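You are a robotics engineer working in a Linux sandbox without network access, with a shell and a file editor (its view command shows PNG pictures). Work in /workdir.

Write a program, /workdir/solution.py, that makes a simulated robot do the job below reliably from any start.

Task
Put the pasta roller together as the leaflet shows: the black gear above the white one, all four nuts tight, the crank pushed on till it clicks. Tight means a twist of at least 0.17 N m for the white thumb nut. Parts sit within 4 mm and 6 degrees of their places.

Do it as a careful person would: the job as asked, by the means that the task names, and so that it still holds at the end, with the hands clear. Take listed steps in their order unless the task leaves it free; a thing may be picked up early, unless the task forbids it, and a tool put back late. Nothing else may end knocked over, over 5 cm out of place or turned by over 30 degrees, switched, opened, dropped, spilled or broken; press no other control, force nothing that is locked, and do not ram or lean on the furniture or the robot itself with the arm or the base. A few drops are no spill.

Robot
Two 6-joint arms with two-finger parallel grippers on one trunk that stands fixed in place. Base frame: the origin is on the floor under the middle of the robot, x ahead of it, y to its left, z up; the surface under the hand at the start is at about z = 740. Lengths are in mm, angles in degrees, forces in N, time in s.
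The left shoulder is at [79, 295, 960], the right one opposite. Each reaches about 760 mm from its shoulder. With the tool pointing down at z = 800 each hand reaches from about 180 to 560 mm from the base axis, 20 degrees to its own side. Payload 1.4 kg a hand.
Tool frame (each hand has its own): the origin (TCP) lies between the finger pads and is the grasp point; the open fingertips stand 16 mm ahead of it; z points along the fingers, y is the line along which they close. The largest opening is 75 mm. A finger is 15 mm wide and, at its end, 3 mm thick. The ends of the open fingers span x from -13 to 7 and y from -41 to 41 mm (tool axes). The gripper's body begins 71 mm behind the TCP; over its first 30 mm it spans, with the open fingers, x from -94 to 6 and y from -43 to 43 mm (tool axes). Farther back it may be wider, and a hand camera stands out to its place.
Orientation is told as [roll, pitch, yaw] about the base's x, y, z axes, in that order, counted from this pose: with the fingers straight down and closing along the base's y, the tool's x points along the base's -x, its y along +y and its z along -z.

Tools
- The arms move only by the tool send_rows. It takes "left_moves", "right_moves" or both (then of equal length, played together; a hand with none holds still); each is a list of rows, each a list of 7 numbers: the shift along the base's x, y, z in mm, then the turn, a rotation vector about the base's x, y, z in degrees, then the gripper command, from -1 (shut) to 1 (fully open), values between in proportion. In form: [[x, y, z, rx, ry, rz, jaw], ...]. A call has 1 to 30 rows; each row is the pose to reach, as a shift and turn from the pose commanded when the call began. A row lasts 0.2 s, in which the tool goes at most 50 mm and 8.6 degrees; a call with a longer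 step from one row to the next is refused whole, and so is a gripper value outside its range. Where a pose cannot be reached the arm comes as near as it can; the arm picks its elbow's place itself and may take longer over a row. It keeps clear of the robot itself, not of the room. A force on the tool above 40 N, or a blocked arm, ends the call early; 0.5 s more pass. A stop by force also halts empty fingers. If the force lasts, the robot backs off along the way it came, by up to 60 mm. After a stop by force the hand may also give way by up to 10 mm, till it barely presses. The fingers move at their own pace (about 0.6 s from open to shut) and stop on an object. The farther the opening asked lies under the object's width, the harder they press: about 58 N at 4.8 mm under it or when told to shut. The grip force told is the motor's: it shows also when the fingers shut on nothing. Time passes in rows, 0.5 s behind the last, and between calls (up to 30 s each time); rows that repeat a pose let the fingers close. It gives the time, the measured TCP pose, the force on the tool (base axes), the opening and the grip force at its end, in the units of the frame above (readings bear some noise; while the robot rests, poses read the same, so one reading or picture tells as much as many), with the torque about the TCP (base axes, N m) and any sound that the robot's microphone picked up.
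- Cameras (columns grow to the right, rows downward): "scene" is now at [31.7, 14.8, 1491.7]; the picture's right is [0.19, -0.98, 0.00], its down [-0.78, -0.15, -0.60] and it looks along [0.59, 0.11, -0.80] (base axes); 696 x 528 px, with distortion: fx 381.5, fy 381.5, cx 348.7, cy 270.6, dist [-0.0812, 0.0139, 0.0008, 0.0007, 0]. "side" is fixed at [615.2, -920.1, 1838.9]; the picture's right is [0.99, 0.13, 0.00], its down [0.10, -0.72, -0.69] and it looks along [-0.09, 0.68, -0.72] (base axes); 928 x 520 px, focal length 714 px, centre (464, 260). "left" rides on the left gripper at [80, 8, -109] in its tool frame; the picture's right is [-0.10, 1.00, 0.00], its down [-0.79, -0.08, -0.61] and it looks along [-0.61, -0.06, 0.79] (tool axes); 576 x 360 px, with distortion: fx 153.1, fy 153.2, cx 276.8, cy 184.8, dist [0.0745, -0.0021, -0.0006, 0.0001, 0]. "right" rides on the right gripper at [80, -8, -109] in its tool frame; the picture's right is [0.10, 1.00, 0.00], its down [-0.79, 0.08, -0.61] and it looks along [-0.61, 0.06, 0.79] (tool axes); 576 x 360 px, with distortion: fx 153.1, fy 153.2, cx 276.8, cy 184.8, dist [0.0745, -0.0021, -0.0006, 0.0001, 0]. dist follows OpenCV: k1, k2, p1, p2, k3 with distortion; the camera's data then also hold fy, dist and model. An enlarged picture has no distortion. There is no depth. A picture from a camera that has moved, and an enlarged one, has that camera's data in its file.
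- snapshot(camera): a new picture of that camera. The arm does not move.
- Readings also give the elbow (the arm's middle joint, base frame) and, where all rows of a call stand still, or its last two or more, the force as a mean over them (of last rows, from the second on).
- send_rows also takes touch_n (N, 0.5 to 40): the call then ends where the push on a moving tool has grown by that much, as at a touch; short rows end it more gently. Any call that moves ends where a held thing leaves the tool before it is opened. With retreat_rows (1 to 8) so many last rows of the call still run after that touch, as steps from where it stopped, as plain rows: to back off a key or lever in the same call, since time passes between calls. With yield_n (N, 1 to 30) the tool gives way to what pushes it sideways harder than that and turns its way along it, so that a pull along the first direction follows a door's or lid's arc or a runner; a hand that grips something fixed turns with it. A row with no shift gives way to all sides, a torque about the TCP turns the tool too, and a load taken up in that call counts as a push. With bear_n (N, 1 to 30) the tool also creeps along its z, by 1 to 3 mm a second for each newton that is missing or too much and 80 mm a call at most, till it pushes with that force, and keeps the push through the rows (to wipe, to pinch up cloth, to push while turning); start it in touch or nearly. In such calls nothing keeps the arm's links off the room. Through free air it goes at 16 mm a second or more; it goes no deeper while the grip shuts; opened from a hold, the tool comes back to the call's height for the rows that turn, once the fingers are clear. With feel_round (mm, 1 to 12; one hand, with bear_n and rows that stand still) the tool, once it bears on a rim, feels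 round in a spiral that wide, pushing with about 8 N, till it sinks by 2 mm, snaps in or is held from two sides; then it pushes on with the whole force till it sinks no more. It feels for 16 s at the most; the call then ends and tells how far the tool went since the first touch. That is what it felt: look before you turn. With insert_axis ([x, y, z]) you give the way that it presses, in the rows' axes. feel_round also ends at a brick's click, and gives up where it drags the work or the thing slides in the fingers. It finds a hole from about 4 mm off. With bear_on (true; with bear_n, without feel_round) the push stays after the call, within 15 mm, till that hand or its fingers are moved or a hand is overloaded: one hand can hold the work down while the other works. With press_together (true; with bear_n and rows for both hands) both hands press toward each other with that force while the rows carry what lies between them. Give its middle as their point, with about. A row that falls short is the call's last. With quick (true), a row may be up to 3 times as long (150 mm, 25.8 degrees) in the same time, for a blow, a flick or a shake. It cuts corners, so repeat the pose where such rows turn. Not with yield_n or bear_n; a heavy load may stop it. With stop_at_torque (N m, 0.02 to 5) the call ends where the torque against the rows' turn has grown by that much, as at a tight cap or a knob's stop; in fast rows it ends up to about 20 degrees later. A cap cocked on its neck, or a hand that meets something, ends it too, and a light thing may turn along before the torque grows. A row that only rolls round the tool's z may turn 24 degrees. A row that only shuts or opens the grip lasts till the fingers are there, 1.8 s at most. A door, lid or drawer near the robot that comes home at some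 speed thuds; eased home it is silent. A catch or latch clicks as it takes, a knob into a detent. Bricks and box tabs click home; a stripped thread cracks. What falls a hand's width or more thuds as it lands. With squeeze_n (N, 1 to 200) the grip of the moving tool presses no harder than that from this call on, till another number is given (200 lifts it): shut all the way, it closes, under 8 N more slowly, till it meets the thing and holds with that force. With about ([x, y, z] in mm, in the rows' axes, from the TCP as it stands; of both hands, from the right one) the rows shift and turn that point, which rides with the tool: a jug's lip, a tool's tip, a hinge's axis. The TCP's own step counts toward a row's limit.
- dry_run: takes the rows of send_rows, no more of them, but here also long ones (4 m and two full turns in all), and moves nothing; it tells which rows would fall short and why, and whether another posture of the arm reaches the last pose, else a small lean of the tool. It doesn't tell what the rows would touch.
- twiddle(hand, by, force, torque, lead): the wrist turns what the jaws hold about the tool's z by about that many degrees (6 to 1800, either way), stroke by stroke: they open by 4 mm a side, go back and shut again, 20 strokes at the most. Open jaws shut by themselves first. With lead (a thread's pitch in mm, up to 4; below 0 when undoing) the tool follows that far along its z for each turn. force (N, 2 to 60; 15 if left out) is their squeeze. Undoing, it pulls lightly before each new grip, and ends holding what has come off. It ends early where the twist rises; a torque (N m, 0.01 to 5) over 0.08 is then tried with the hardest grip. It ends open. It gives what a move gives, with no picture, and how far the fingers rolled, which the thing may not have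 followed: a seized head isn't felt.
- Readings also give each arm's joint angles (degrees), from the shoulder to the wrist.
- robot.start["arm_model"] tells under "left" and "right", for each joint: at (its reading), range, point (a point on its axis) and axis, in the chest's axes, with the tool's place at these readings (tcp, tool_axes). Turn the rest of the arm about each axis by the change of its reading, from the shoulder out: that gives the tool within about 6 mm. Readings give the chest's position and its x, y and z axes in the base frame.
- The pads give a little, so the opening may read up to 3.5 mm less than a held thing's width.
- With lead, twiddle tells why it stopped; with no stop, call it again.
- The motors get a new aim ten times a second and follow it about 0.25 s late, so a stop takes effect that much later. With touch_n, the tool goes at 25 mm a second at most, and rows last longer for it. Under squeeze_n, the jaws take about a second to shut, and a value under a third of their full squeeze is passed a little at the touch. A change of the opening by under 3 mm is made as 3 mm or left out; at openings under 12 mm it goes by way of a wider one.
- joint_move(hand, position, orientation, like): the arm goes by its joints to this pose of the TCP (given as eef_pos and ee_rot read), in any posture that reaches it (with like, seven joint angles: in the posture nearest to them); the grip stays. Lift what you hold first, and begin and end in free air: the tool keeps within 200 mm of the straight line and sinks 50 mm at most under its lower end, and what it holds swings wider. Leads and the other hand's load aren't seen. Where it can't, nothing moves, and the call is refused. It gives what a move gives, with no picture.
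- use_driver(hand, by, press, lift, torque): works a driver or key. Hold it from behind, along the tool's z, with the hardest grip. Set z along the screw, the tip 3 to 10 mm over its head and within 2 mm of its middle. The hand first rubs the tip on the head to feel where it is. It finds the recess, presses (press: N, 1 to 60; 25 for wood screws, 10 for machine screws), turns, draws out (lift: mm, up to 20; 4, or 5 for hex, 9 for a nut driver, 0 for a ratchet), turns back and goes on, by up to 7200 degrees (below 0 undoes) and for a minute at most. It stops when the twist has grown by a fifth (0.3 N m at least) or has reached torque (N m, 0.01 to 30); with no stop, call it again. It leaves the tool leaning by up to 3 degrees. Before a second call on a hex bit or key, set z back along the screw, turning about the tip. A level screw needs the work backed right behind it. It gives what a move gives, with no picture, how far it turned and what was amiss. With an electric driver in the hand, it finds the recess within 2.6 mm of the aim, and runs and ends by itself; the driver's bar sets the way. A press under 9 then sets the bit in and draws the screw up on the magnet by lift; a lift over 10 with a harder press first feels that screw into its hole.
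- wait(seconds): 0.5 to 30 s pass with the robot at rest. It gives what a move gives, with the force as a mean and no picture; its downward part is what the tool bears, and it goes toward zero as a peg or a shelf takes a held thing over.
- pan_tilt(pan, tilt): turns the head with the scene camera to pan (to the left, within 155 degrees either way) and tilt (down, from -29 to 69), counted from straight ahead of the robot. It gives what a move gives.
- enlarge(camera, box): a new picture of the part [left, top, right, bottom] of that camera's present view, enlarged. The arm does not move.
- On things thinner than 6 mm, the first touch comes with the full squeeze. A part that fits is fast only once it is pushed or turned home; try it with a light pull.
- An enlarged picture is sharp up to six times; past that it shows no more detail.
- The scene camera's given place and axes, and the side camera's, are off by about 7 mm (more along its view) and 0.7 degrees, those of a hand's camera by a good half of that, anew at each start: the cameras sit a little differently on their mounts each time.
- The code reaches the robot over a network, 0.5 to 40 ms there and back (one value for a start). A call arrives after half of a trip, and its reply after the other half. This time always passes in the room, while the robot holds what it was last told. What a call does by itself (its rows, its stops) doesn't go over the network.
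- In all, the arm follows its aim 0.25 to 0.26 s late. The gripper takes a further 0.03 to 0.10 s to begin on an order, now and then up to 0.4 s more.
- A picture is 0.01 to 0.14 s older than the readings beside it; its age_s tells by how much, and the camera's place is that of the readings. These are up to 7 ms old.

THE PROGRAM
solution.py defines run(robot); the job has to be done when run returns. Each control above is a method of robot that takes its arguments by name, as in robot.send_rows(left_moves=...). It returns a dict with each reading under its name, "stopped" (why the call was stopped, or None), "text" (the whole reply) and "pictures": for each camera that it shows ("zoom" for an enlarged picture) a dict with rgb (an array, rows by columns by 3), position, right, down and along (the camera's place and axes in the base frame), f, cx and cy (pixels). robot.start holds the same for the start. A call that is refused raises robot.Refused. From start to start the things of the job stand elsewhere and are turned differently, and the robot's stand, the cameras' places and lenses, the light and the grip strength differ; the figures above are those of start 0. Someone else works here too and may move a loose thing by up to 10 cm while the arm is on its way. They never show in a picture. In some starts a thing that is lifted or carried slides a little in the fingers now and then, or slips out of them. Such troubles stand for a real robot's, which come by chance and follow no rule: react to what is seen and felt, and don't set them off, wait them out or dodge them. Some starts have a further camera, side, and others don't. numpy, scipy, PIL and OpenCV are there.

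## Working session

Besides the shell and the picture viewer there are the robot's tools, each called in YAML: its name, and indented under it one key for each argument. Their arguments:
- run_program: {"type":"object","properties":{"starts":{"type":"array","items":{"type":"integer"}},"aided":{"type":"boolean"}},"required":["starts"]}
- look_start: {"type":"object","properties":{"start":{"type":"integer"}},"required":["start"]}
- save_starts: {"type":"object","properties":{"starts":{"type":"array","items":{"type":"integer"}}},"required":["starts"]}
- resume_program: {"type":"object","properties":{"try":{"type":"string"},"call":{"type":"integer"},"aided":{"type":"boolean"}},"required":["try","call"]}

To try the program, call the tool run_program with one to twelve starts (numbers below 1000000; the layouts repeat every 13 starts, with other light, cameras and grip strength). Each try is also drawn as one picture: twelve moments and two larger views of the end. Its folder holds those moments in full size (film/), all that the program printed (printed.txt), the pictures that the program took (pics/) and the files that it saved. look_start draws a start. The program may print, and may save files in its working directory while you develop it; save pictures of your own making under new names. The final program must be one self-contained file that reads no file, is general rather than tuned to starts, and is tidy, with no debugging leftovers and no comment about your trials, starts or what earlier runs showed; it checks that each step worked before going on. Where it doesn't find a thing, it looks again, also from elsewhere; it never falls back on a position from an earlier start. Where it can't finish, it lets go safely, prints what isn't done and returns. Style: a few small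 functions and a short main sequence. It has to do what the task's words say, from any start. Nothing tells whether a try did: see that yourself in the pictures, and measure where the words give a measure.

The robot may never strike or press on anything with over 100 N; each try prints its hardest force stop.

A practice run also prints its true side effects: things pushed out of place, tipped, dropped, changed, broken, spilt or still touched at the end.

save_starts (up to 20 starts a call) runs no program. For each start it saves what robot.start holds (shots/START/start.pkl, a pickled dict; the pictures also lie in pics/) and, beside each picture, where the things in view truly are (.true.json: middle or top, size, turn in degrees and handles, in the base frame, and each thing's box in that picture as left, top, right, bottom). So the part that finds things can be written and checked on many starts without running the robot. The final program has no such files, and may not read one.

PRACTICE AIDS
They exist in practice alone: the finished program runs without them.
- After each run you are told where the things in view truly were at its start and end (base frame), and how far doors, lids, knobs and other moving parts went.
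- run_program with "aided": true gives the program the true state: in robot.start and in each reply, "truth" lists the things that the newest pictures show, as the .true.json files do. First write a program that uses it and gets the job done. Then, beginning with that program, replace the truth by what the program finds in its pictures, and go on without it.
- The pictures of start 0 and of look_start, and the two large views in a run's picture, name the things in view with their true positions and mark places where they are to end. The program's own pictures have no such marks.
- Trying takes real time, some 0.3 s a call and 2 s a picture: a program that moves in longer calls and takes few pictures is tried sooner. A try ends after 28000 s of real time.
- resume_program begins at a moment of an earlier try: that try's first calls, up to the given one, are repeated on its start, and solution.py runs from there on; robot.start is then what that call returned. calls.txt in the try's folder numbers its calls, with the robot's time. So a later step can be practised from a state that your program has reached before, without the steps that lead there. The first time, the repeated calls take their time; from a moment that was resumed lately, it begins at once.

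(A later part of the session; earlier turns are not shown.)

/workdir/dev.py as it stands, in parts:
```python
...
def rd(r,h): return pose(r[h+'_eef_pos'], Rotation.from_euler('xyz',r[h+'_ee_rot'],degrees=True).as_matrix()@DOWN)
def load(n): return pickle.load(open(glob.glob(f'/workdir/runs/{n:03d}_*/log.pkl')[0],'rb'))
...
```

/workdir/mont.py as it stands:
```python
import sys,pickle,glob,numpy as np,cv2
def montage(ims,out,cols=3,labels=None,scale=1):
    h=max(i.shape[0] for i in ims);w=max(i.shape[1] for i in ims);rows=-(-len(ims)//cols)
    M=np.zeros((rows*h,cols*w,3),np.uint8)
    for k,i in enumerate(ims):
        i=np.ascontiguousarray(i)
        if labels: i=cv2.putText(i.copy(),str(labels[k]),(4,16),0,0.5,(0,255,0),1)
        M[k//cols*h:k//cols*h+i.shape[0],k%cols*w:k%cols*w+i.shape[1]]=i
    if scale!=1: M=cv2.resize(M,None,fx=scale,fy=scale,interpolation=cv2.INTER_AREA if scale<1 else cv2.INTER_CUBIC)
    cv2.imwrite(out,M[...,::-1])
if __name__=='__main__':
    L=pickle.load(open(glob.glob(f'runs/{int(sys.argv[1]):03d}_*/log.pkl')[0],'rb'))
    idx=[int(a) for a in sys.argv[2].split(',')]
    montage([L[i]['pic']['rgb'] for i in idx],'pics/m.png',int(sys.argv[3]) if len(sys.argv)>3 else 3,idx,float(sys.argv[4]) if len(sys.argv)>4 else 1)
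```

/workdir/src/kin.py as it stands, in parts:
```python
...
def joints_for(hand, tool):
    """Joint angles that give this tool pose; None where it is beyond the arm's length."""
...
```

```bash
cd /workdir && cat dev.py exp/base.py m_finger.py
```

```text
import pickle,glob,time,json
for f in ('kin','shape','vision','parts'): exec(open(f'/workdir/src/{f}.py').read())
from mont import montage
np.set_printoptions(precision=2,suppress=True,linewidth=170)
def rd(r,h): return pose(r[h+'_eef_pos'], Rotation.from_euler('xyz',r[h+'_ee_rot'],degrees=True).as_matrix()@DOWN)
def load(n): return pickle.load(open(glob.glob(f'/workdir/runs/{n:03d}_*/log.pkl')[0],'rb'))
def campose(p):
    u,_,v=np.linalg.svd(np.c_[p['right'],p['down'],p['along']]); return pose(p['position'],u@v)
def draw(view,outs,scale=1):
    im=cv2.resize(view.rgb,None,fx=scale,fy=scale,interpolation=cv2.INTER_CUBIC)
    for o in outs:
        if o.view is not view: continue
        o.search(4); g,w=o.match(1.0)
        for p,k in zip(o.pixels(),w):
            cv2.circle(im,tuple(np.round(((p+0.5)*scale-0.5)*16).astype(int)),int(10*max(1,scale*.8)),(0,255,0) if k>0.4 else (255,0,255),-1,cv2.LINE_AA,4)
    return im
def bundle(make,par,fixed,views,bodies,loose,others_of,spreads=(3,2,1.5,1,1,.8),sig=2.0,extra=()):
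    """fit dims par of shape make(**par) shared by bodies"""
    keys=[k for k in par if k not in fixed]; L=list(loose); pri=[b.local for b in L]; p0=dict(par)
    st=np.r_[1/np.concatenate([np.asarray(loose[b],float) for b in L])**2,np.ones(len(keys))/sig**2]
    for sp in spreads:
        sh=make(**par); D=[]
        for k in keys:
            for eps in (1e-3,-1e-3,1e-5,-1e-5):
                s2=make(**{**par,k:par[k]+eps})
                if len(s2.samples)==len(sh.samples) and abs(s2.samples-sh.samples).max()<.05: break
            D.append((s2.samples-sh.samples)/eps)
        D=np.array(D)
        for b in bodies: b.shape=sh
        outs=[o for o in (Outline(v,b,others_of(v)) for v in views for b in [*bodies,*extra] if b in others_of(v)) if len(o.index)>3]
        for o in outs:
            o.search(2.5*sp+2); o.eye=apply(inverse(o.body.pose),o.view.camera.pose[:3,3]); o.dp=np.zeros((len(keys),len(o.index),3))
            if o.body in bodies:
                s0=sh.samples
                for i in range(len(keys)):
                    sh.samples=s0+1e-3*D[i]; o.dp[i]=(sh.edges(o.eye)[0][o.index]-o.points)/1e-3
                sh.samples=s0
        for it in range(4):
            H=np.diag(st); g=st*np.r_[np.concatenate([difference(p,b.local) for p,b in zip(pri,L)]),[par[k]-p0[k] for k in keys]]
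            for o in outs:
                gap,w=o.match(sp); gr=o.gradients()[1]@o.body.pose[:3,:3]
                J=np.c_[o.jacobian(L),(o.dp*gr).sum(2).T]; W=J.T*w/sp**2; H=H+W@J; g=g+W@gap
            d=np.linalg.solve(H,-g)
            for b,c in zip(L,d[:6*len(L)].reshape(-1,6)): b.local=nudged(b.local,c)
            for k,c in zip(keys,d[6*len(L):]): par[k]+=c
            for o in outs: o.points=o.points+np.tensordot(d[6*len(L):],o.dp,1)
    sd=np.sqrt(np.diag(np.linalg.inv(H)))[6*len(L):]
    print(', '.join(f'{k}={par[k]:.2f}'+(f'(±{s:.1f})' if s>.15 else '') for k,s in zip(keys,sd)),'score %.2f'%np.concatenate([o.match(1.)[1] for o in outs if o.body in bodies]).mean())
    return outs
def finger_rough():
    s=Shape(2)
    s.hull([(x,y,z) for z,xs,ys in ((16,(-13,7),(0,3.5)),(-20,(-35,7),(0,14)),(-71,(-70,7),(0,35))) for x in xs for y in ys]); return s.finish()
def mount(h):
    s=1 if h=='left' else -1
    u,_,v=np.linalg.svd(np.array([[-.1*s,1,0],[-.79,-.08*s,-.61],[-.61,-.06*s,.79]]).T); return pose([80,8*s,-109],u@v)
def truth_bodies(things):
    out=[]
    for t in things:
        n=t['name']; c=np.array(t['centre']); y=t['yaw']
        k=[k for k,w in (('frame','frame'),('tray','tray'),('table','feed'),('block','block'),('white roller','white-g'),('black roller','black-g'),('bridge','bridge'),('nut','nut'),('crank','crank')) if w in n][0]
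        if 'roller' in k: T=pose(c,turn((y-90)*Z))@pose([5 if k[0]=='w' else -4,0,0])
        else: T=pose([c[0],c[1],t['foot_top_z'][0]],turn(y*Z))
        out.append(Body(k,SHAPES[k],T))
    return out
def start_truth(s):
    T={}
    for f in glob.glob(f'/workdir/shots/{s}/pics/*.true.json'):
        for t in json.load(open(f))['things']: T[(t['name'],tuple(t['centre']))]=t
    return truth_bodies(T.values())
FLAT=[3,3,.01,.01,.01,2]

import pickle, time, os
LOG=[]
def rd(r,h): return pose(r[h+'_eef_pos'], Rotation.from_euler('xyz',r[h+'_ee_rot'],degrees=True).as_matrix()@DOWN)
class Bot:
    def __init__(s,robot):
        s.r=robot; s.last=robot.start; s.cmd={h:rd(s.last,h) for h in ARM_BASE}; s.jaw={h:1 for h in ARM_BASE}
        s.f=open('log.txt','w')
    def p(s,*a): print(*a,file=s.f,flush=True)
    def rec(s,kind,r,**k):
        if 'left_eef_pos' in r: s.last=r
        LOG.append(dict(kind=kind,read={k:v for k,v in s.last.items() if k not in('pictures','text')},cmd={h:c.copy() for h,c in s.cmd.items()},**k))
    def go(s,h,T,jaw=None,v=35,w=7,hold=0,**kw):
        if jaw is not None: s.jaw[h]=jaw
        c=s.cmd[h]; d=T[:3,3]-c[:3,3]; a=turn_of(T[:3,:3]@c[:3,:3].T)
        n=int(max(1,np.ceil(np.linalg.norm(d)/v),np.ceil(np.linalg.norm(a)/w)))
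        if n+hold>30:
            s.go(h,pose(c[:3,3]+d/2,turn(a/2)@c[:3,:3]),v=v,w=w,**kw); return s.go(h,T,v=v,w=w,hold=hold,**kw)
        rows=[[*map(float,np.r_[d,a]*min(i,n)/n),s.jaw[h]] for i in range(1,n+1+hold)]
        t=time.time()
        r=s.r.send_rows(**{h+'_moves':rows},**kw); s.cmd[h]=T.copy(); s.rec('go',r,hand=h)
        m=rd(r,h)
        s.p(h,'t',r['time_s'],'to',T[:3,3].round(1),'err',(m[:3,3]-T[:3,3]).round(1),turn_of(m[:3,:3]@T[:3,:3].T).round(1),'F',r[h+'_contact_force'],'q',r[h+'_joint angles'],'w',r[h+'_grip_width'],r['stopped'],'%.1fs'%(time.time()-t))
        return r
    def pic(s,cam,box=None,tag=''):
        t=time.time()
        r=s.r.snapshot(camera=cam) if box is None else s.r.enlarge(camera=cam,box=[int(b) for b in box])
        p=dict(r['pictures'][cam if box is None else 'zoom']); s.rec('pic',r,cam=cam,pic=p,tag=tag,truth=r.get('truth'))
        s.p('pic',len(LOG)-1,cam,box,tag,p['rgb'].shape,p['f'],'%.1fs'%(time.time()-t))
        return p
    def save(s): pickle.dump(LOG,open('log.pkl','wb'))
def tool(p,yaw=0,tilt=0,side=0):
    return pose(p,turn(Y*-tilt)@turn(X*side)@turn(Z*yaw)@DOWN)
def rtool(h,p,yaw=0,tilt=0,side=0):
    d=np.array(p)-ARM_BASE[h]; az=np.degrees(np.arctan2(d[1],d[0]))
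    return pose(p,turn(Z*az)@turn(Y*-tilt)@turn(X*side)@turn(Z*yaw)@DOWN)
def run(robot):
    b=Bot(robot)
    try: main(b)
    finally: b.save()
from dev import *
from m_frame import defaults
def finger(a0=5,a1=7,a2=2,a3=-3,b0=-7,b1=-13,b2=-30,b3=-80,t0=3,t1=5,t2=12,t3=38,r1=3,r2=-3,r3=-22,z1=5,z2=-20,z3=-66):
    s=Shape(1.2)
    S=[np.array([(a,0,z),(r,t,z),(b,min(t,6),z),(b,0,z)]) for z,a,b,t,r in ((16,a0,b0,t0,a0),(z1,a1,b1,t1,r1),(z2,a2,b2,t2,r2),(z3,a3,b3,t3,r3))]
    for p,q in zip(S,S[1:]):
        s.hull(np.r_[p,q])
        for u,v in zip(p,q): s.line(u,v)
    for u,v in zip(S[0],np.roll(S[0],1,0)): s.line(u,v)
    return s.finish()
A=load(4);B=load(3); views=[];loose={};oth={};bodies=[]
for e,h in [(A[1],'left'),(A[3],'left'),(A[8],'left'),(A[10],'left'),(B[24],'left'),(B[90],'right')]:
    T=rd(e['read'],h); w=e['read'][h+'_grip_width']
    if e is not A[10]:
        if e['cam']=='scene':
            T=pose(T[:3,3],turn([-3,.7,2.8])@T[:3,:3]); cam=Body('cam',None,campose(e['pic'])); tool=Body('t',None,T); loose[tool]=[8]*3+[3]*3
        else:
            tool=Body('t',None,np.eye(4)); cam=Body('cam',None,inverse(T)@campose(e['pic'])); loose[cam]=[3]*3+[.3]*3
    fb=[Body('f',finger(),pose([0,w/2,0]),tool),Body('f',finger(),pose([0,-w/2,0],np.diag([1.,-1,1])),tool)]
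    v=View(e['pic'],cam); k=list(loose)[-1]; p0=k.local
    f=Fit([v],fb,{k:loose[k]}).seek(70 if e['cam']=='scene' else 25); print(w,f.score(),difference(p0,k.local))
    views.append(v);oth[v]=fb;bodies+=fb
par=defaults(finger)
outs=bundle(finger,par,['z3'],views,bodies,loose,oth.get,spreads=(10,8,6,5,4,3,3,2,1.5,1),sig=5)
for k in list(loose)[2:]: print(k.local[:3,3])
montage([draw(v,outs) for v in views],'pics/m.png',3,scale=.8)
```

View /workdir/start0/pics/000_scene.png

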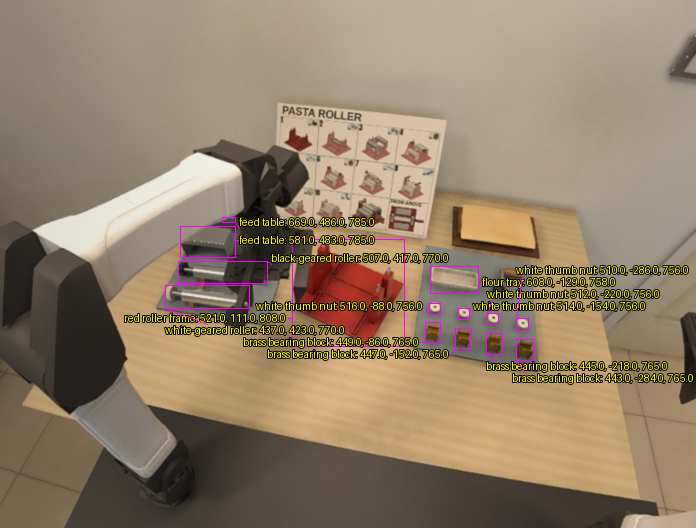

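```bash
cd /workdir && cat mont.py && ls runs/002_start0/pics | head -50 && grep '^pic' runs/003_start0/log.txt | cut -c1-120 && cat exp/e1.py && tail -30 runs/005_start0/printed.txt; ls runs/005_start0
```

```text
import sys,pickle,glob,numpy as np,cv2
def montage(ims,out,cols=3,labels=None,scale=1):
    h=max(i.shape[0] for i in ims);w=max(i.shape[1] for i in ims);rows=-(-len(ims)//cols)
    M=np.zeros((rows*h,cols*w,3),np.uint8)
    for k,i in enumerate(ims):
        i=np.ascontiguousarray(i)
        if labels: i=cv2.putText(i.copy(),str(labels[k]),(4,16),0,0.5,(0,255,0),1)
        M[k//cols*h:k//cols*h+i.shape[0],k%cols*w:k%cols*w+i.shape[1]]=i
    if scale!=1: M=cv2.resize(M,None,fx=scale,fy=scale,interpolation=cv2.INTER_AREA if scale<1 else cv2.INTER_CUBIC)
    cv2.imwrite(out,M[...,::-1])
if __name__=='__main__':
    L=pickle.load(open(glob.glob(f'runs/{int(sys.argv[1]):03d}_*/log.pkl')[0],'rb'))
    idx=[int(a) for a in sys.argv[2].split(',')]
    montage([L[i]['pic']['rgb'] for i in idx],'pics/m.png',int(sys.argv[3]) if len(sys.argv)>3 else 3,idx,float(sys.argv[4]) if len(sys.argv)>4 else 1)
000_left.json
000_left.png
000_right.json
000_right.png
000_scene.json
000_scene.png
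000_side.json
000_side.png
002_scene.json
002_scene.png
003_zoom.json
003_zoom.png
004_zoom.json
004_zoom.png
005_zoom.json
005_zoom.png
006_zoom.json
006_zoom.png
007_zoom.json
007_zoom.png
008_zoom.json
008_zoom.png
009_zoom.json
009_zoom.png
010_zoom.json
010_zoom.png
pic 1 scene None  (528, 696, 3) 381.5 1.3s
pic 2 scene [285, 230, 415, 330]  (524, 696, 3) 1989.1 1.2s
pic 3 scene [415, 255, 545, 365]  (524, 696, 3) 1771.9 1.1s
pic 4 scene [160, 205, 300, 320]  (524, 696, 3) 1697.2 0.9s
pic 6 left [181, 100, 373, 220]  (358, 576, 3) 465.3 0.9s
pic 7 left [133, 60, 421, 240]  (358, 576, 3) 315.4 0.7s
pic 9 left [181, 100, 373, 220]  (358, 576, 3) 465.3 1.0s
pic 10 left [133, 60, 421, 240]  (358, 576, 3) 315.4 0.6s
pic 12 left [181, 100, 373, 220]  (358, 576, 3) 465.3 1.4s
pic 13 left [133, 60, 421, 240]  (358, 576, 3) 315.4 0.6s
pic 15 left [181, 100, 373, 220]  (358, 576, 3) 465.3 1.0s
pic 16 left [133, 60, 421, 240]  (358, 576, 3) 315.4 0.7s
pic 18 left [181, 100, 373, 220]  (358, 576, 3) 465.3 1.4s
pic 19 left [133, 60, 421, 240]  (358, 576, 3) 315.4 0.6s
pic 21 left [181, 100, 373, 220]  (358, 576, 3) 465.3 1.4s
pic 22 left [133, 60, 421, 240]  (358, 576, 3) 315.4 0.7s
pic 24 left [181, 100, 373, 220]  (358, 576, 3) 465.3 0.8s
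pic 25 left [133, 60, 421, 240]  (358, 576, 3) 315.4 0.6s
pic 27 left [181, 100, 373, 220]  (358, 576, 3) 465.3 1.0s
pic 28 left [133, 60, 421, 240]  (358, 576, 3) 315.4 0.7s
pic 30 left [181, 100, 373, 220]  (358, 576, 3) 465.3 1.4s
pic 31 left [133, 60, 421, 240]  (358, 576, 3) 315.4 0.6s
pic 33 left [181, 100, 373, 220]  (358, 576, 3) 465.3 0.9s
pic 34 left [133, 60, 421, 240]  (358, 576, 3) 315.4 0.7s
pic 36 left [181, 100, 373, 220]  (358, 576, 3) 465.3 0.9s
pic 37 left [133, 60, 421, 240]  (358, 576, 3) 315.4 0.6s
pic 39 left [181, 100, 373, 220]  (358, 576, 3) 465.3 1.4s
pic 40 left [133, 60, 421, 240]  (358, 576, 3) 315.4 0.7s
pic 42 left [181, 100, 373, 220]  (358, 576, 3) 465.3 0.9s
pic 43 left [133, 60, 421, 240]  (358, 576, 3) 315.4 0.8s
pic 45 left [181, 100, 373, 220]  (358, 576, 3) 465.3 1.3s
pic 46 left [133, 60, 421, 240]  (358, 576, 3) 315.4 0.6s
pic 48 left [181, 100, 373, 220]  (358, 576, 3) 465.3 0.8s
pic 49 left [133, 60, 421, 240]  (358, 576, 3) 315.4 0.6s
pic 51 left [181, 100, 373, 220]  (358, 576, 3) 465.3 1.3s
pic 52 left [133, 60, 421, 240]  (358, 576, 3) 315.4 0.7s
pic 56 right [181, 100, 373, 220]  (358, 576, 3) 465.3 1.4s
pic 57 right [133, 60, 421, 240]  (358, 576, 3) 315.4 0.7s
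pic 59 right [181, 100, 373, 220]  (358, 576, 3) 465.3 0.9s
pic 60 right [133, 60, 421, 240]  (358, 576, 3) 315.4 0.7s
pic 62 right [181, 100, 373, 220]  (358, 576, 3) 465.3 1.2s
pic 63 right [133, 60, 421, 240]  (358, 576, 3) 315.4 0.6s
pic 65 right [181, 100, 373, 220]  (358, 576, 3) 465.3 0.9s
pic 66 right [133, 60, 421, 240]  (358, 576, 3) 315.4 0.6s
pic 68 right [181, 100, 373, 220]  (358, 576, 3) 465.3 1.2s
pic 69 right [133, 60, 421, 240]  (358, 576, 3) 315.4 0.6s
pic 71 right [181, 100, 373, 220]  (358, 576, 3) 465.3 1.0s
pic 72 right [133, 60, 421, 240]  (358, 576, 3) 315.4 0.7s
pic 74 right [181, 100, 373, 220]  (358, 576, 3) 465.3 1.3s
pic 75 right [133, 60, 421, 240]  (358, 576, 3) 315.4 0.6s
pic 77 right [181, 100, 373, 220]  (358, 576, 3) 465.3 0.9s
pic 78 right [133, 60, 421, 240]  (358, 576, 3) 315.4 0.6s
pic 80 right [181, 100, 373, 220]  (358, 576, 3) 465.3 1.3s
pic 81 right [133, 60, 421, 240]  (358, 576, 3) 315.4 0.8s
pic 84 right [181, 100, 373, 220]  (358, 576, 3) 465.3 1.4s
pic 85 right [133, 60, 421, 240]  (358, 576, 3) 315.4 0.7s
pic 87 right [181, 100, 373, 220]  (358, 576, 3) 465.3 0.9s
pic 88 right [133, 60, 421, 240]  (358, 576, 3) 315.4 0.9s
pic 90 right [181, 100, 373, 220]  (358, 576, 3) 465.3 0.8s
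pic 91 right [133, 60, 421, 240]  (358, 576, 3) 315.4 0.6s
PL=[([400,160,930],0,0,0),([420,150,900],0,15,0),([440,200,940],-40,0,0),([450,100,940],50,5,0),([490,90,950],90,15,0),([520,170,950],-80,15,0),([380,170,860],0,0,0),([450,140,960],0,-0,15),
    ([380,400,840],0,0,0),([450,420,850],0,0,0),([470,370,850],75,0,0),([470,480,850],-100,0,0),([540,350,830],0,15,0),([580,300,810],85,15,0),([530,470,880],-10,20,0),([570,410,870],70,20,0)]
PR=[([410,-100,810],-25,0,0),([440,-180,810],65,0,0),([440,-190,810],-100,0,0),([490,-160,810],-15,5,0),([490,-290,810],0,5,0),([560,-140,820],-15,25,0),([560,-210,808],-100,10,0),([540,-250,810],0,15,0),([580,-200,808],-100,15,-20),([400,60,930],-15,15,0),([440,0,930],20,15,0),([490,-30,900],45,15,0)]
def main(b):
    b.p(os.getcwd(),os.listdir('.'),os.cpu_count())
    b.go('left',tool([230,450,1000]))
    b.pic('scene');
    for box in [[285,230,415,330],[415,255,545,365],[160,205,300,320]]: b.pic('scene',box)
    for h,P in (('left',PL),('right',PR)):
        for p,y,t,s in P:
            T=rtool(h,p,y,t,s); q=joints_for(h,T); b.p(q)
            if q is None: continue
            if h=='right' and p[2]>900 and b.cmd[h][2,3]<880: b.go(h,shifted(b.cmd[h],[-100,0,130]))
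            b.go(h,T,hold=2)
            b.pic(h,[181,100,373,220])
            b.pic(h,[133,60,421,240])
        b.go(h,shifted(b.cmd[h],[-120,0,80]))
        b.go(h,tool([230,450 if h=='left' else -450,1000]))
calls.txt
film
film.png
log.pkl
log.txt
pics
printed.txt
solution.py
```

View /workdir/start0/pics/000_side.png

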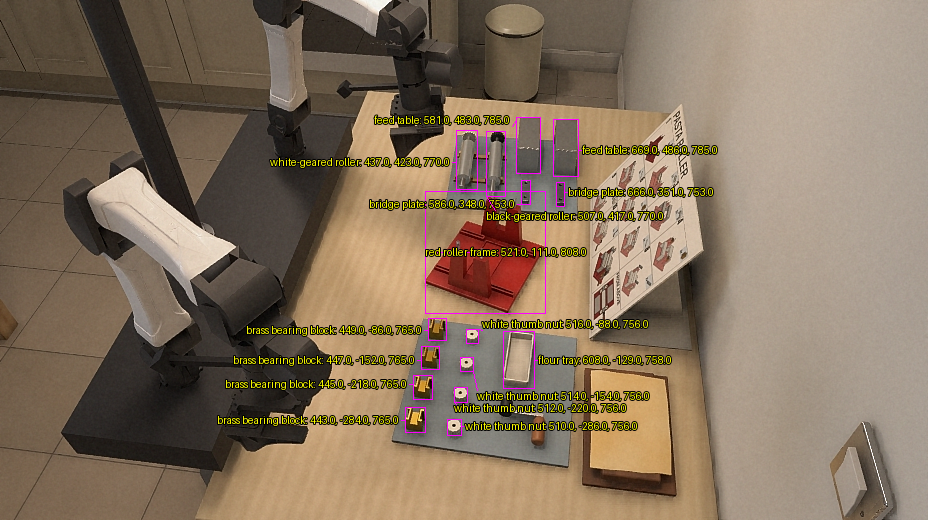

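```bash
cd /workdir && python mont.py 3 1,2,3,4 2 1 && cp pics/m.png pics/m1.png && python mont.py 3 6,15,24,31,42,49,56,59,65,71,74,77 3 0.9 && cp pics/m.png pics/m2.png
```

```text
(no output)
```

View /workdir/pics/m1.png

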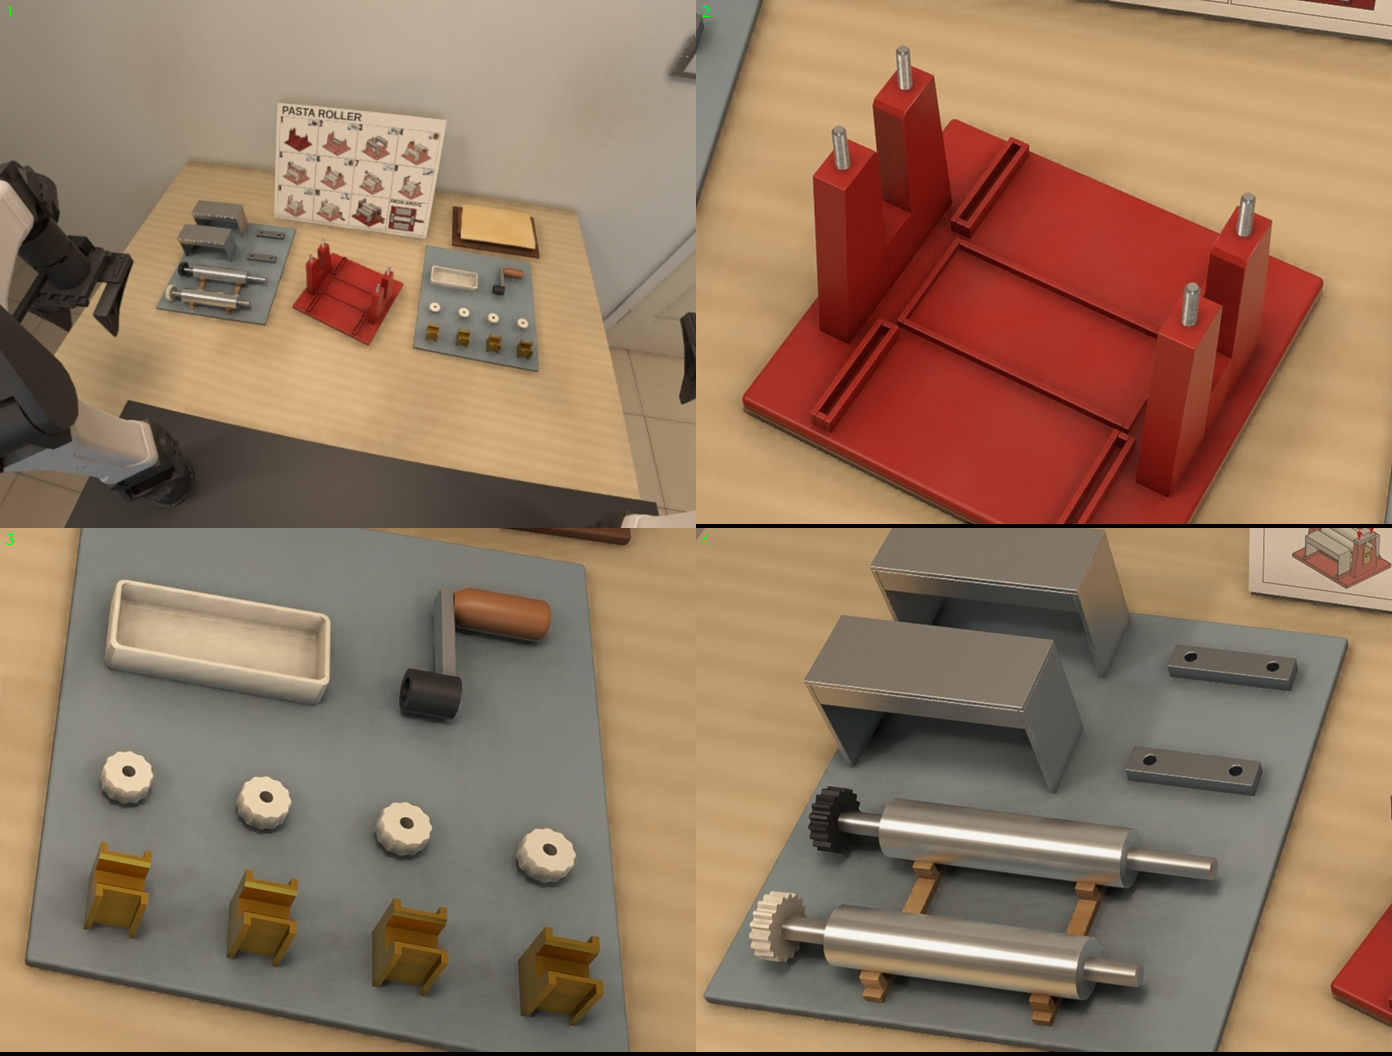

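View /workdir/pics/m2.png

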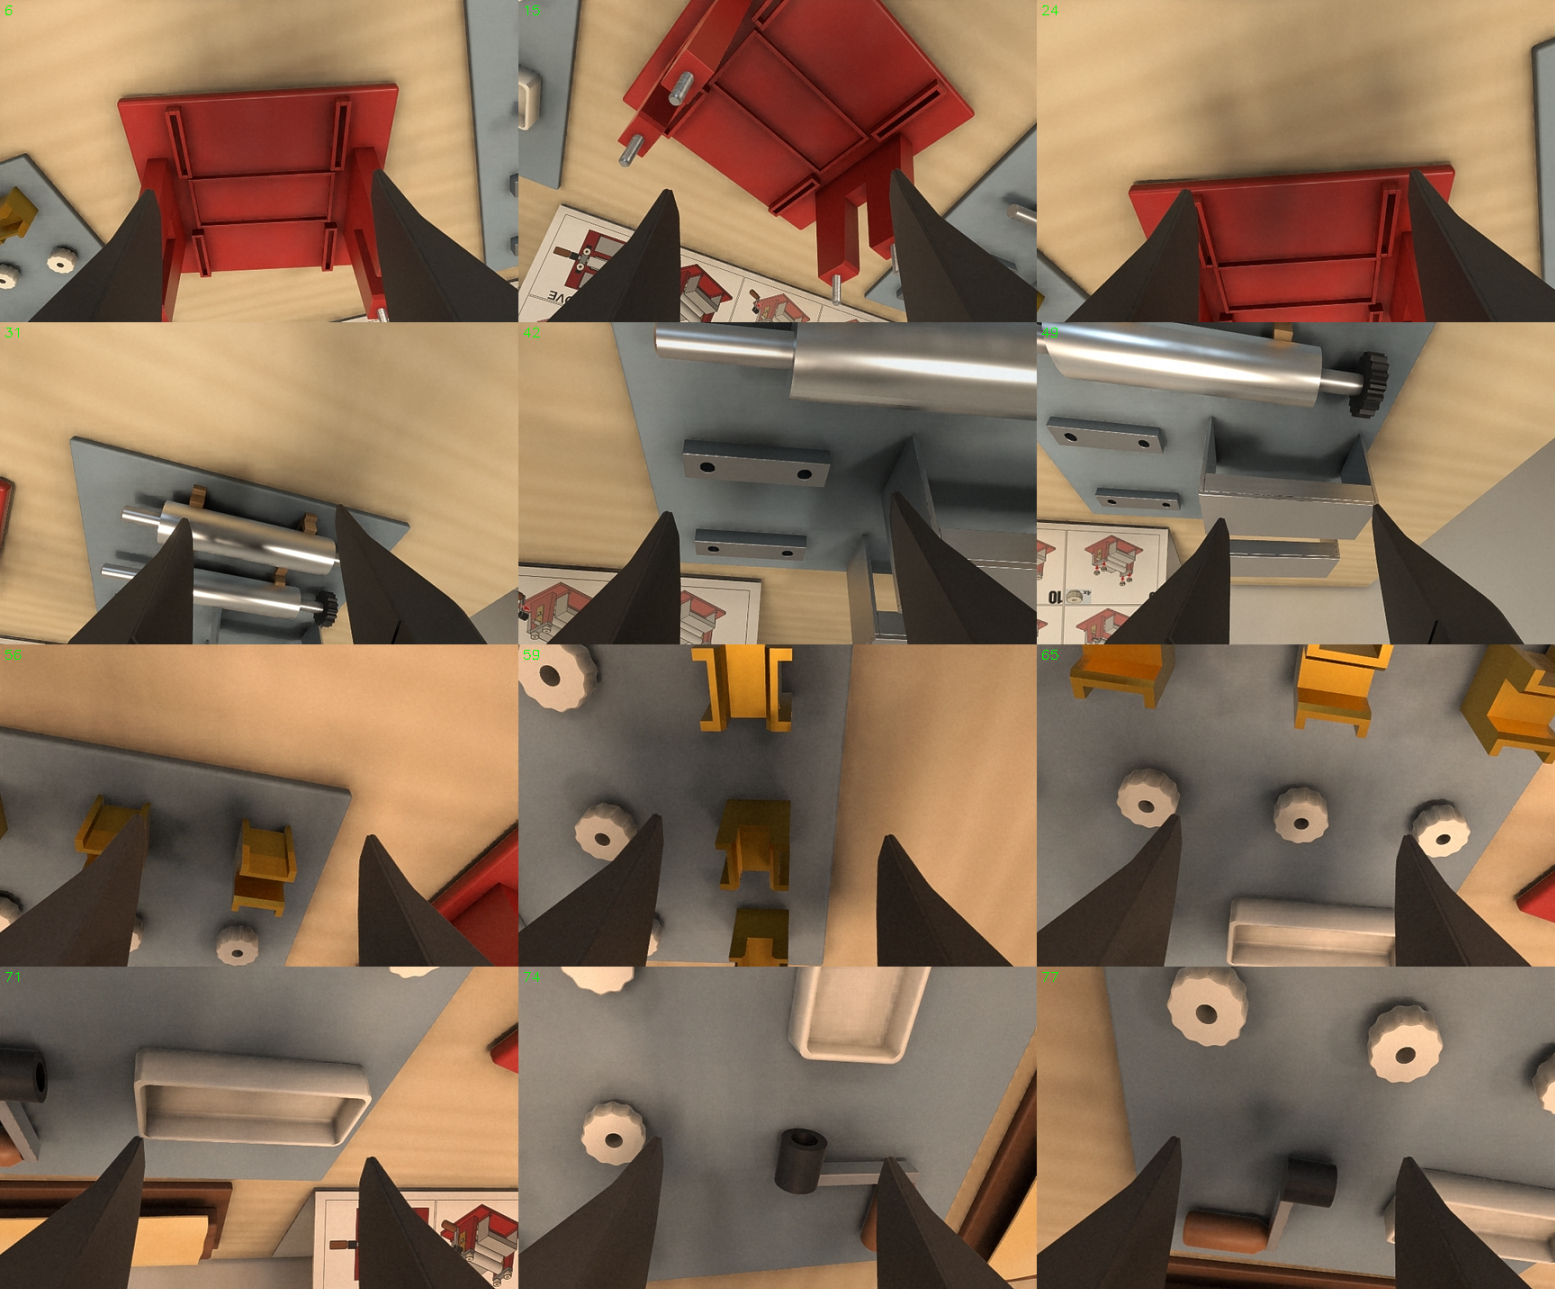

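```bash
cd /workdir && cat exp/e4.py t6.py | head -80; python - <<'E'
from dev import *
L=load(6)
for i,e in enumerate(L):
    if e['kind']!='go': continue
    h=e['hand']; qc=joints_for(h,e['cmd'][h]); qr=joints_for(h,rd(e['read'],h))
    if i<70: print(i,e['read']['time_s'],qc.round(2),(qc-qr).round(2),(e['cmd'][h][:3,3]-rd(e['read'],h)[:3,3]).round(1))
E
```

```text
def main(b):
    h='left'; T=rtool(h,[380,100,900],20,0,0); b.go(h,T); q0=joints_for(h,T)
    def show(tag,r):
        q=joints_for(h,rd(r,h)); qc=joints_for(h,b.cmd[h])
        b.p('S %-6s %5.1f'%(tag,r['time_s']),'q',' '.join('%5.2f'%v for v in q-q0),' lag',' '.join('%5.2f'%v for v in qc-q),(rd(r,h)[:3,3]-b.cmd[h][:3,3]).round(1))
    def rows(ds,tag):
        c=b.cmd[h]; R=[]
        for d in ds:
            P=chain(h,q0+d)[0]; R.append([*map(float,P[:3,3]-c[:3,3]),*map(float,turn_of(P@inverse(c))),1])
        r=b.r.send_rows(left_moves=R); b.cmd[h]=P; show(tag,r)
    show('go',b.last)
    for s in (.5,.5,2,5): show('wait',b.r.wait(seconds=s))
    u=np.array([1,1,-1,1,1,1.])
    for k in [1,2,3,4,5,6,5,4,3,2,1,0,-1,-2,-3,-4,-5]: rows([u*k*.25],'%.2f'%(k*.25))
    for s in (.5,4): show('wait',b.r.wait(seconds=s))
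    for k in [-4,-3,-2,-1,0,1,2,3,4,5]: rows([u*k*.25],'%.2f'%(k*.25))
    for s in (.5,4): show('wait',b.r.wait(seconds=s))
    band=np.array([.3,.7,-.7,.6,.5,.55])
    for o in (0,-2,0,2,0):
        rows([u*o+band*a for a in (2,-1.8,1.6,-1.4,1.25,-1.1,1,-.9,.7,0)],'dith%d'%o)
from dev import *
from scipy.optimize import least_squares
P=[];Ms={'left':[],'right':[]}
for s in range(13):
    d=pickle.load(open(f'shots/{s}/start.pkl','rb'))
    for h in ARM_BASE:
        p=d['pictures'][h]; M=inverse(rd(d,h))@campose(p); Ms[h].append(np.r_[M[:3,3],turn_of(M)])
        g=cv2.resize(p['rgb'].astype(np.float32).max(2),None,fx=4,fy=4,interpolation=cv2.INTER_CUBIC); m=(g<85).astype(np.uint8); n,lab=cv2.connectedComponents(m)
        tips=[]
        for sgn in (-1,1):
            l=apply(inverse(M),[0,sgn*48,-30]); u,v=(l[:2]/l[2]*153.1+[276.8,184.8])*4
            ys,xs=np.nonzero((lab==lab[int(v),int(u)])[:, :]&(abs(np.arange(g.shape[1])-u)<130)); k=ys<=ys.min()+1
            uv=cv2.undistortPoints(np.array([[[xs[k].mean()/4-.375,ys.min()/4-.375-.3]]]),np.array([[153.1,0,276.8],[0,153.2,184.8],[0,0,1]]),np.array(p['dist'])).ravel()
            r=M[:3,:3]@[*uv,1]; tips.append(r/r[2])
        k=78/(tips[1][1]-tips[0][1]); a,b=[M[:3,3]+k*t for t in tips]
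        if abs(a[0]-b[0])<2 and abs(a[2]-12)<15: P.append((a+b)/2)
P=np.array(P); print(len(P),P.mean(0),np.median(P,0),P.std(0))
for h in Ms: print(h,np.mean(Ms[h],0),np.std(Ms[h],0))
A=load(4)
obs=[[(432,160),(437,178),(243,128),(345,345),(352,120),(357,140),(95,33)],[(965,105),(975,121),(650,95),(812,215),(985,180),(998,197)]]
def res(x):
    lo,hi,b,a,t,z=x[12:]; out=[x[:12]/([8]*3+[3]*3)[0:6].__mul__(2),[hi-6]]
    for k,(i,sg) in enumerate(((1,-1),(3,-1))):
        e=A[i];p=e['pic'];T=rd(e['read'],'left');T=nudged(pose(T[:3,3],turn([-3,.7,2.8])@T[:3,:3]),x[6*k:6*k+6])
        F=np.array([(lo,21,14),(hi,21,14),(b,19+t,z),(a,19+t,z)]); Q=np.r_[F*[1,sg,1],F*[1,-sg,1]][:len(obs[k])]
        c=apply(inverse(campose(p))@T,Q); out.append((c[:,:2]/c[:,2:]*p['f']+[p['cx'],p['cy']]-(np.array(obs[k])-[592*k,0])/.85).ravel()/3)
    return np.concatenate(out)
s=least_squares(res,[0]*12+[-6,6,-85,0,35,-66]);print(s.x,s.fun[13:].round(1))
0 3.0 [-29.95  34.49  77.77  67.74   0.    17.94] [-0.15  0.54 -0.35  0.25  0.39  0.75] [ 0.  -0.5 -2. ]
```

```bash
cd /workdir && cat runs/006_start1/log.txt | cut -c1-150; cat runs/005_start0/log.txt | cut -c1-230; python - <<'E'
from dev import *
d=pickle.load(open('shots/0/start.pkl','rb'))
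print(d['text'][:1500])
E
```

```text
left t 3.0 to [380. 100. 900.] err [0.  0.5 2. ] [-0.6 -0.2 -0.6] F [-6.0, 3.4, -1.7] q [29.8, 34.0, 0.0, 78.1, 67.4, 89.6, 17.2] w 74.9 None 2.5s
S go       3.0 q  0.15 -0.54  0.35 -0.25 -0.39 -0.75  lag -0.15  0.54 -0.35  0.25  0.39  0.75 [0.  0.5 2. ]
S wait     4.0 q  0.05 -0.50  0.29 -0.44 -0.42 -0.64  lag -0.05  0.50 -0.29  0.44  0.42  0.64 [ 0.5 -0.8  1.9]
S wait     5.0 q  0.04 -0.49  0.27 -0.43 -0.42 -0.63  lag -0.04  0.49 -0.27  0.43  0.42  0.63 [ 0.5 -0.9  1.9]
S wait     7.5 q  0.04 -0.48  0.22 -0.40 -0.42 -0.64  lag -0.04  0.48 -0.22  0.40  0.42  0.64 [ 0.6 -0.9  2. ]
S wait    13.0 q  0.03 -0.49  0.20 -0.46 -0.39 -0.62  lag -0.03  0.49 -0.20  0.46  0.39  0.62 [ 0.9 -1.1  2.1]
S 0.25    13.8 q  0.27  0.11 -0.61  0.28 -0.35 -0.26  lag -0.02  0.14  0.36 -0.03  0.60  0.51 [ 0.8 -1.9  2.3]
S 0.50    14.5 q  0.30  0.16 -0.64  0.39  0.03  0.11  lag  0.20  0.34  0.14  0.11  0.47  0.39 [ 0.  -2.8  2.7]
S 0.75    15.2 q  0.56  0.35 -0.69  0.69  0.10  0.34  lag  0.19  0.40 -0.06  0.06  0.65  0.41 [-1.2 -2.6  2.4]
S 1.00    15.9 q  0.83  0.29 -0.58  0.64  0.41  0.48  lag  0.17  0.71 -0.42  0.36  0.59  0.52 [-1.1 -2.2  2.8]
S 1.25    16.6 q  1.07  0.44 -0.62  0.75  0.76  0.73  lag  0.18  0.81 -0.63  0.50  0.49  0.52 [-1.3 -1.8  2.5]
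S 1.50    17.4 q  1.28  1.05 -1.38  1.35  1.13  1.13  lag  0.22  0.45 -0.12  0.15  0.37  0.37 [-0.7 -2.1  2.3]
S 1.25    18.1 q  1.21  1.02 -1.27  1.24  1.03  1.20  lag  0.04  0.23  0.02  0.01  0.22  0.05 [-0.1 -0.9  1.5]
S 1.00    18.8 q  1.03  0.98 -1.24  1.25  1.04  0.98  lag -0.03  0.02  0.24 -0.25 -0.04  0.02 [0.3 0.2 1.2]
S 0.75    19.5 q  0.98  1.00 -1.28  1.24  0.94  0.93  lag -0.23 -0.25  0.53 -0.49 -0.19 -0.18 [1.2 1.5 0.7]
S 0.50    20.3 q  0.73  0.93 -1.22  1.24  0.95  0.68  lag -0.23 -0.43  0.72 -0.74 -0.45 -0.18 [1.3 2.3 0.4]
S 0.25    21.1 q  0.60  0.95 -1.25  1.02  0.60  0.41  lag -0.35 -0.70  1.00 -0.77 -0.35 -0.16 [ 2.4  2.3 -0.3]
S 0.00    21.8 q  0.41  0.96 -1.20  0.93  0.19  0.20  lag -0.41 -0.96  1.20 -0.93 -0.19 -0.20 [ 2.4  2.2 -1. ]
S -0.25   22.5 q  0.05  0.69 -0.60  0.51  0.22  0.16  lag -0.30 -0.94  0.85 -0.76 -0.47 -0.41 [ 1.6  2.6 -2.3]
S -0.50   23.2 q -0.31  0.63 -0.48  0.32  0.16  0.02  lag -0.19 -1.13  0.98 -0.82 -0.66 -0.52 [ 1.6  2.3 -3.1]
S -0.75   23.9 q -0.67  0.27 -0.13 -0.10 -0.22 -0.12  lag -0.08 -1.02  0.88 -0.65 -0.53 -0.63 [ 1.4  1.  -2.8]
S -1.00   24.9 q -0.94  0.01  0.15 -0.44 -0.54 -0.56  lag -0.06 -1.01  0.85 -0.56 -0.46 -0.44 [ 1.4  0.8 -2.9]
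S -1.25   25.6 q -1.30 -0.18  0.28 -0.57 -0.48 -0.59  lag  0.05 -1.07  0.97 -0.68 -0.77 -0.66 [ 1.5  0.7 -2.9]
S wait    26.6 q -1.31 -0.19  0.33 -0.60 -0.48 -0.59  lag  0.06 -1.06  0.92 -0.65 -0.77 -0.66 [ 1.4  0.7 -3. ]
S wait    31.1 q -1.32 -0.24  0.37 -0.60 -0.48 -0.57  lag  0.07 -1.01  0.88 -0.65 -0.77 -0.68 [ 1.2  0.7 -2.9]
S -1.00   31.8 q -1.07 -0.26  0.50 -0.70 -0.80 -0.72  lag  0.07 -0.74  0.50 -0.30 -0.20 -0.28 [ 0.3 -0.3 -2.6]
S -0.75   32.6 q -1.00 -0.24  0.54 -0.41 -0.70 -0.79  lag  0.25 -0.51  0.21 -0.34 -0.05  0.04 [-1.6 -0.8 -2.2]
S -0.50   33.3 q -0.77 -0.30  0.58 -0.48 -0.67 -0.72  lag  0.27 -0.20 -0.08 -0.02  0.17  0.22 [-1.8 -1.4 -1.5]
S -0.25   34.0 q -0.40 -0.22  0.50 -0.45 -0.57 -0.59  lag  0.15 -0.03 -0.25  0.20  0.32  0.34 [-1.3 -1.2 -1.1]
S 0.00    34.7 q -0.13 -0.10  0.22  0.02 -0.57 -0.46  lag  0.13  0.10 -0.22 -0.02  0.57  0.46 [-2.1 -1.3  0. ]
S 0.25    35.4 q  0.09 -0.08 -0.00  0.21 -0.25 -0.18  lag  0.16  0.33 -0.25  0.04  0.50  0.43 [-1.8 -1.5  1.2]
S 0.50    36.2 q  0.37 -0.02 -0.25  0.42  0.16  0.04  lag  0.13  0.52 -0.25  0.08  0.34  0.46 [-1.2 -1.1  2.4]
S 0.75    36.9 q  0.68  0.04 -0.27  0.39  0.16  0.23  lag  0.07  0.71 -0.48  0.36  0.59  0.52 [-1.1 -1.5  2.6]
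S 1.00    37.6 q  0.81  0.04 -0.34  0.46  0.47  0.50  lag  0.19  0.96 -0.66  0.54  0.53  0.50 [-1.2 -2.1  3.3]
S 1.25    38.3 q  1.21  0.44 -0.65  0.91  0.50  0.59  lag  0.04  0.81 -0.60  0.34  0.75  0.66 [-1.6 -1.3  2.8]
S wait    39.3 q  1.22  0.46 -0.69  0.93  0.50  0.59  lag  0.03  0.79 -0.56  0.32  0.75  0.66 [-1.5 -1.3  2.8]
S wait    43.9 q  1.22  0.40 -0.62  0.81  0.54  0.59  lag  0.03  0.85 -0.63  0.44  0.71  0.66 [-1.3 -1.3  2.8]
S dith0   46.4 q  0.20  0.16  0.16 -0.01  0.00  0.00  lag -0.20 -0.16 -0.16  0.01 -0.00 -0.00 [-0.1  1.6 -1.6]
S dith-2  48.9 q -1.90 -1.67  1.78 -1.71 -1.93 -1.89  lag -0.10 -0.33  0.22 -0.29 -0.07 -0.11 [ 0.   0.9 -1.1]
S dith0   51.4 q -0.12  0.03 -0.01  0.10  0.06  0.02  lag  0.12 -0.03  0.01 -0.10 -0.06 -0.02 [-0.7 -0.3 -0.1]
S dith2   53.9 q  1.87  1.66 -1.82  1.99  2.10  2.05  lag  0.13  0.34 -0.18  0.01 -0.10 -0.05 [-0.7 -0.3  1.5]
S dith0   56.5 q  0.17  0.56 -0.17  0.11 -0.06 -0.07  lag -0.17 -0.56  0.17 -0.11  0.06  0.07 [ 0.3  1.  -2.8]
left t 1.8 to [462.6 223.9 908. ] err [-0.   0.6  5.8] [ 0.1 -0.5  0. ] F [2.0, -1.1, 1.0] q [10.1, 22.9, 0.0, 91.8, 46.0, 84.9, -14.5] w 44.9 None 1.9s
left t 3.3 to [462.6 223.9 800. ] err [1.3 0.8 5.7] [ 0.2 -0.6 -0. ] F [0.7, -0.1, 1.1] q [10.0, 31.9, 0.0, 104.9, 23.9, 84.9, -14.7] w 44.9 None 1.6s
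pic 2 left [157, 90, 397, 240]  (358, 576, 3) 373.7 1.2s
left t 5.1 to [524.4 203.8 800. ] err [-0.  2.  3.] [-0.1 -0.6 -0.1] F [-4.6, 0.2, 0.4] q [11.0, 44.4, 0.0, 83.9, 32.3, 84.9, -13.8] w 44.9 None 1.6s
pic 4 left [157, 90, 397, 240]  (358, 576, 3) 373.7 1.5s
left t 6.9 to [524.4 203.8 800. ] err [-1.5 -3.   2.9] [-0.2 -0.3 -0.1] F [-5.2, -1.4, -0.3] q [11.6, 44.5, 0.0, 83.7, 32.6, 85.0, -13.2] w 16.0 None 2.8s
pic 6 scene [250, 200, 460, 360]  (524, 696, 3) 1236.0 1.5s
[{'name': 'red roller frame', 'centre': [521.0, 111.0, 808.0], 'size': [200.0, 186.0, 137.0], 'yaw': -108.0, 'tilt': 0, 'foot_top_z': [740.0, 877.0]}]
left t 8.3 to [496.5 195.8 800. ] err [24.6  2.7  1.3] [-0.7 -4.7 -1.6] F [12.6, 1.0, 0.0] q [12.1, 40.9, 0.0, 91.5, 23.8, 86.0, -12.3] w 16.0 None 2.2s
[-0.28, 0.64, -0.45]
pic 8 scene [250, 200, 460, 360]  (524, 696, 3) 1236.0 1.4s
[{'name': 'red roller frame', 'centre': [521.0, 111.0, 808.0], 'size': [200.0, 186.0, 137.0], 'yaw': -108.0, 'tilt': 0, 'foot_top_z': [740.0, 877.0]}]
left t 9.7 to [468.6 187.7 800. ] err [36.7  9.8 -0.2] [-0.6 -6.5  0.6] F [11.5, 4.2, -0.7] q [13.1, 37.0, 0.0, 99.4, 17.8, 88.4, -7.8] w 16.0 None 2.3s
[-0.72, 0.16, -0.32]
pic 10 scene [250, 200, 460, 360]  (524, 696, 3) 1236.0 1.4s
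[{'name': 'red roller frame', 'centre': [514.0, 111.0, 808.0], 'size': [200.0, 186.0, 137.0], 'yaw': -104.0, 'tilt': 0, 'foot_top_z': [740.0, 877.0]}]
left t 11.1 to [440.7 179.4 800. ] err [41.  16.4 -0.6] [-0.  -7.2  4.6] F [13.6, 4.1, -0.6] q [14.8, 32.7, 0.0, 107.0, 13.8, 92.2, -1.0] w 16.0 None 2.4s
[-0.6, 0.32, 0.12]
pic 12 scene [250, 200, 460, 360]  (524, 696, 3) 1236.0 1.7s
[{'name': 'red roller frame', 'centre': [501.0, 111.0, 808.0], 'size': [200.0, 186.0, 137.0], 'yaw': -97.0, 'tilt': 0, 'foot_top_z': [740.0, 877.0]}]
left t 12.5 to [412.8 171.1 800. ] err [44.4 22.1 -0.6] [ 0.9 -8.   8.3] F [14.1, 4.7, -3.1] q [17.1, 28.6, 0.0, 114.0, 10.8, 96.5, 5.8] w 16.0 None 2.5s
[-0.5, 0.45, 0.66]
pic 14 scene [250, 200, 460, 360]  (524, 696, 3) 1236.0 1.3s
[{'name': 'red roller frame', 'centre': [486.0, 110.0, 808.0], 'size': [200.0, 186.0, 137.0], 'yaw': -91.0, 'tilt': 0, 'foot_top_z': [740.0, 877.0]}]
left t 13.9 to [384.9 162.7 800. ] err [47.6 26.3 -0.4] [ 1.6 -8.7 11. ] F [15.3, 5.9, -1.4] q [19.7, 24.9, 0.0, 120.0, 8.9, 100.5, 12.1] w 16.0 None 2.4s
[-0.39, 0.35, 0.94]
pic 16 scene [250, 200, 460, 360]  (524, 696, 3) 1236.0 1.3s
[{'name': 'red roller frame', 'centre': [470.0, 108.0, 808.0], 'size': [200.0, 186.0, 137.0], 'yaw': -86.0, 'tilt': 0, 'foot_top_z': [740.0, 877.0]}]
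left t 15.3 to [357.  154.2 800. ] err [49.  29.4  0.5] [ 2.7 -9.3 12.8] F [15.7, 6.7, -3.2] q [23.0, 21.2, 0.0, 125.6, 8.0, 104.5, 18.3] w 16.6 None 2.4s
[-0.42, 0.19, 1.06]
pic 18 scene [250, 200, 460, 360]  (524, 696, 3) 1236.0 1.3s
[{'name': 'red roller frame', 'centre': [452.0, 105.0, 808.0], 'size': [200.0, 186.0, 137.0], 'yaw': -80.0, 'tilt': 0, 'foot_top_z': [740.0, 877.0]}]
left t 16.7 to [329.1 145.5 800. ] err [48.3 30.9  1.6] [  3.5 -10.1  14. ] F [14.2, 7.2, -3.3] q [27.2, 17.5, 0.0, 130.8, 7.8, 108.5, 24.9] w 17.2 None 2.3s
[-0.21, -0.15, 1.21]
pic 20 scene [250, 200, 460, 360]  (524, 696, 3) 1236.0 1.7s
[{'name': 'red roller frame', 'centre': [431.0, 102.0, 808.0], 'size': [200.0, 186.0, 137.0], 'yaw': -75.0, 'tilt': 0, 'foot_top_z': [740.0, 877.0]}]
left t 18.4 to [329.1 145.5 800. ] err [ 4.8 -2.  -0.4] [-0.  -0.9  0.8] F [2.3, -1.5, -1.4] q [31.4, 16.1, 0.0, 131.0, 14.0, 98.1, 19.0] w 45.4 None 2.0s
left t 19.8 to [299.1 145.5 930. ] err [-2.1  1.4 -6.7] [ 0.2  0.6 -0.2] F [-0.1, 1.5, -2.2] q [34.5, -3.4, 0.0, 120.5, 45.7, 98.2, 21.2] w 45.4 None 1.4s
pic 23 scene [250, 200, 460, 360]  (524, 696, 3) 1236.0 1.4s
[{'name': 'red roller frame', 'centre': [431.0, 101.0, 808.0], 'size': [200.0, 186.0, 137.0], 'yaw': -75.0, 'tilt': 0, 'foot_top_z': [740.0, 877.0]}]
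time_s: 0.0
left_eef_pos: [336.6, 208.9, 977.9]
left_ee_rot: [-0.7, -0.3, -0.2]
left_contact_force: [0.0, 0.3, -0.1]
left_moment: [-0.02, 0.01, 0.01]
left_grip_width: 75.0
left_finger_force: 0.0
left_joint angles: [15.6, 13.0, 0.0, 90.5, 76.0, 89.4, 15.4]
left_elbow: [136.0, 279.0, 1217.0]
right_eef_pos: [277.4, -443.9, 1003.9]
right_ee_rot: [-0.8, -0.3, -0.2]
right_contact_force: [0.1, 0.8, 0.9]
right_moment: [-0.03, 0.0, 0.01]
right_grip_width: 75.0
right_finger_force: 0.1
right_joint angles: [-28.6, 5.4, 0.0, 93.5, 80.6, 90.6, -28.4]
right_elbow: [99.0, -320.9, 1223.1]
chest position: [0.1, 0.1, 960.1]
chest axes: [[1.0, 0.0004, 0.0], [-0.0004, 1.0, 0.0], [0.0, 0.0, 1.0]]
head pan, tilt: [10.8, 52.9]
```

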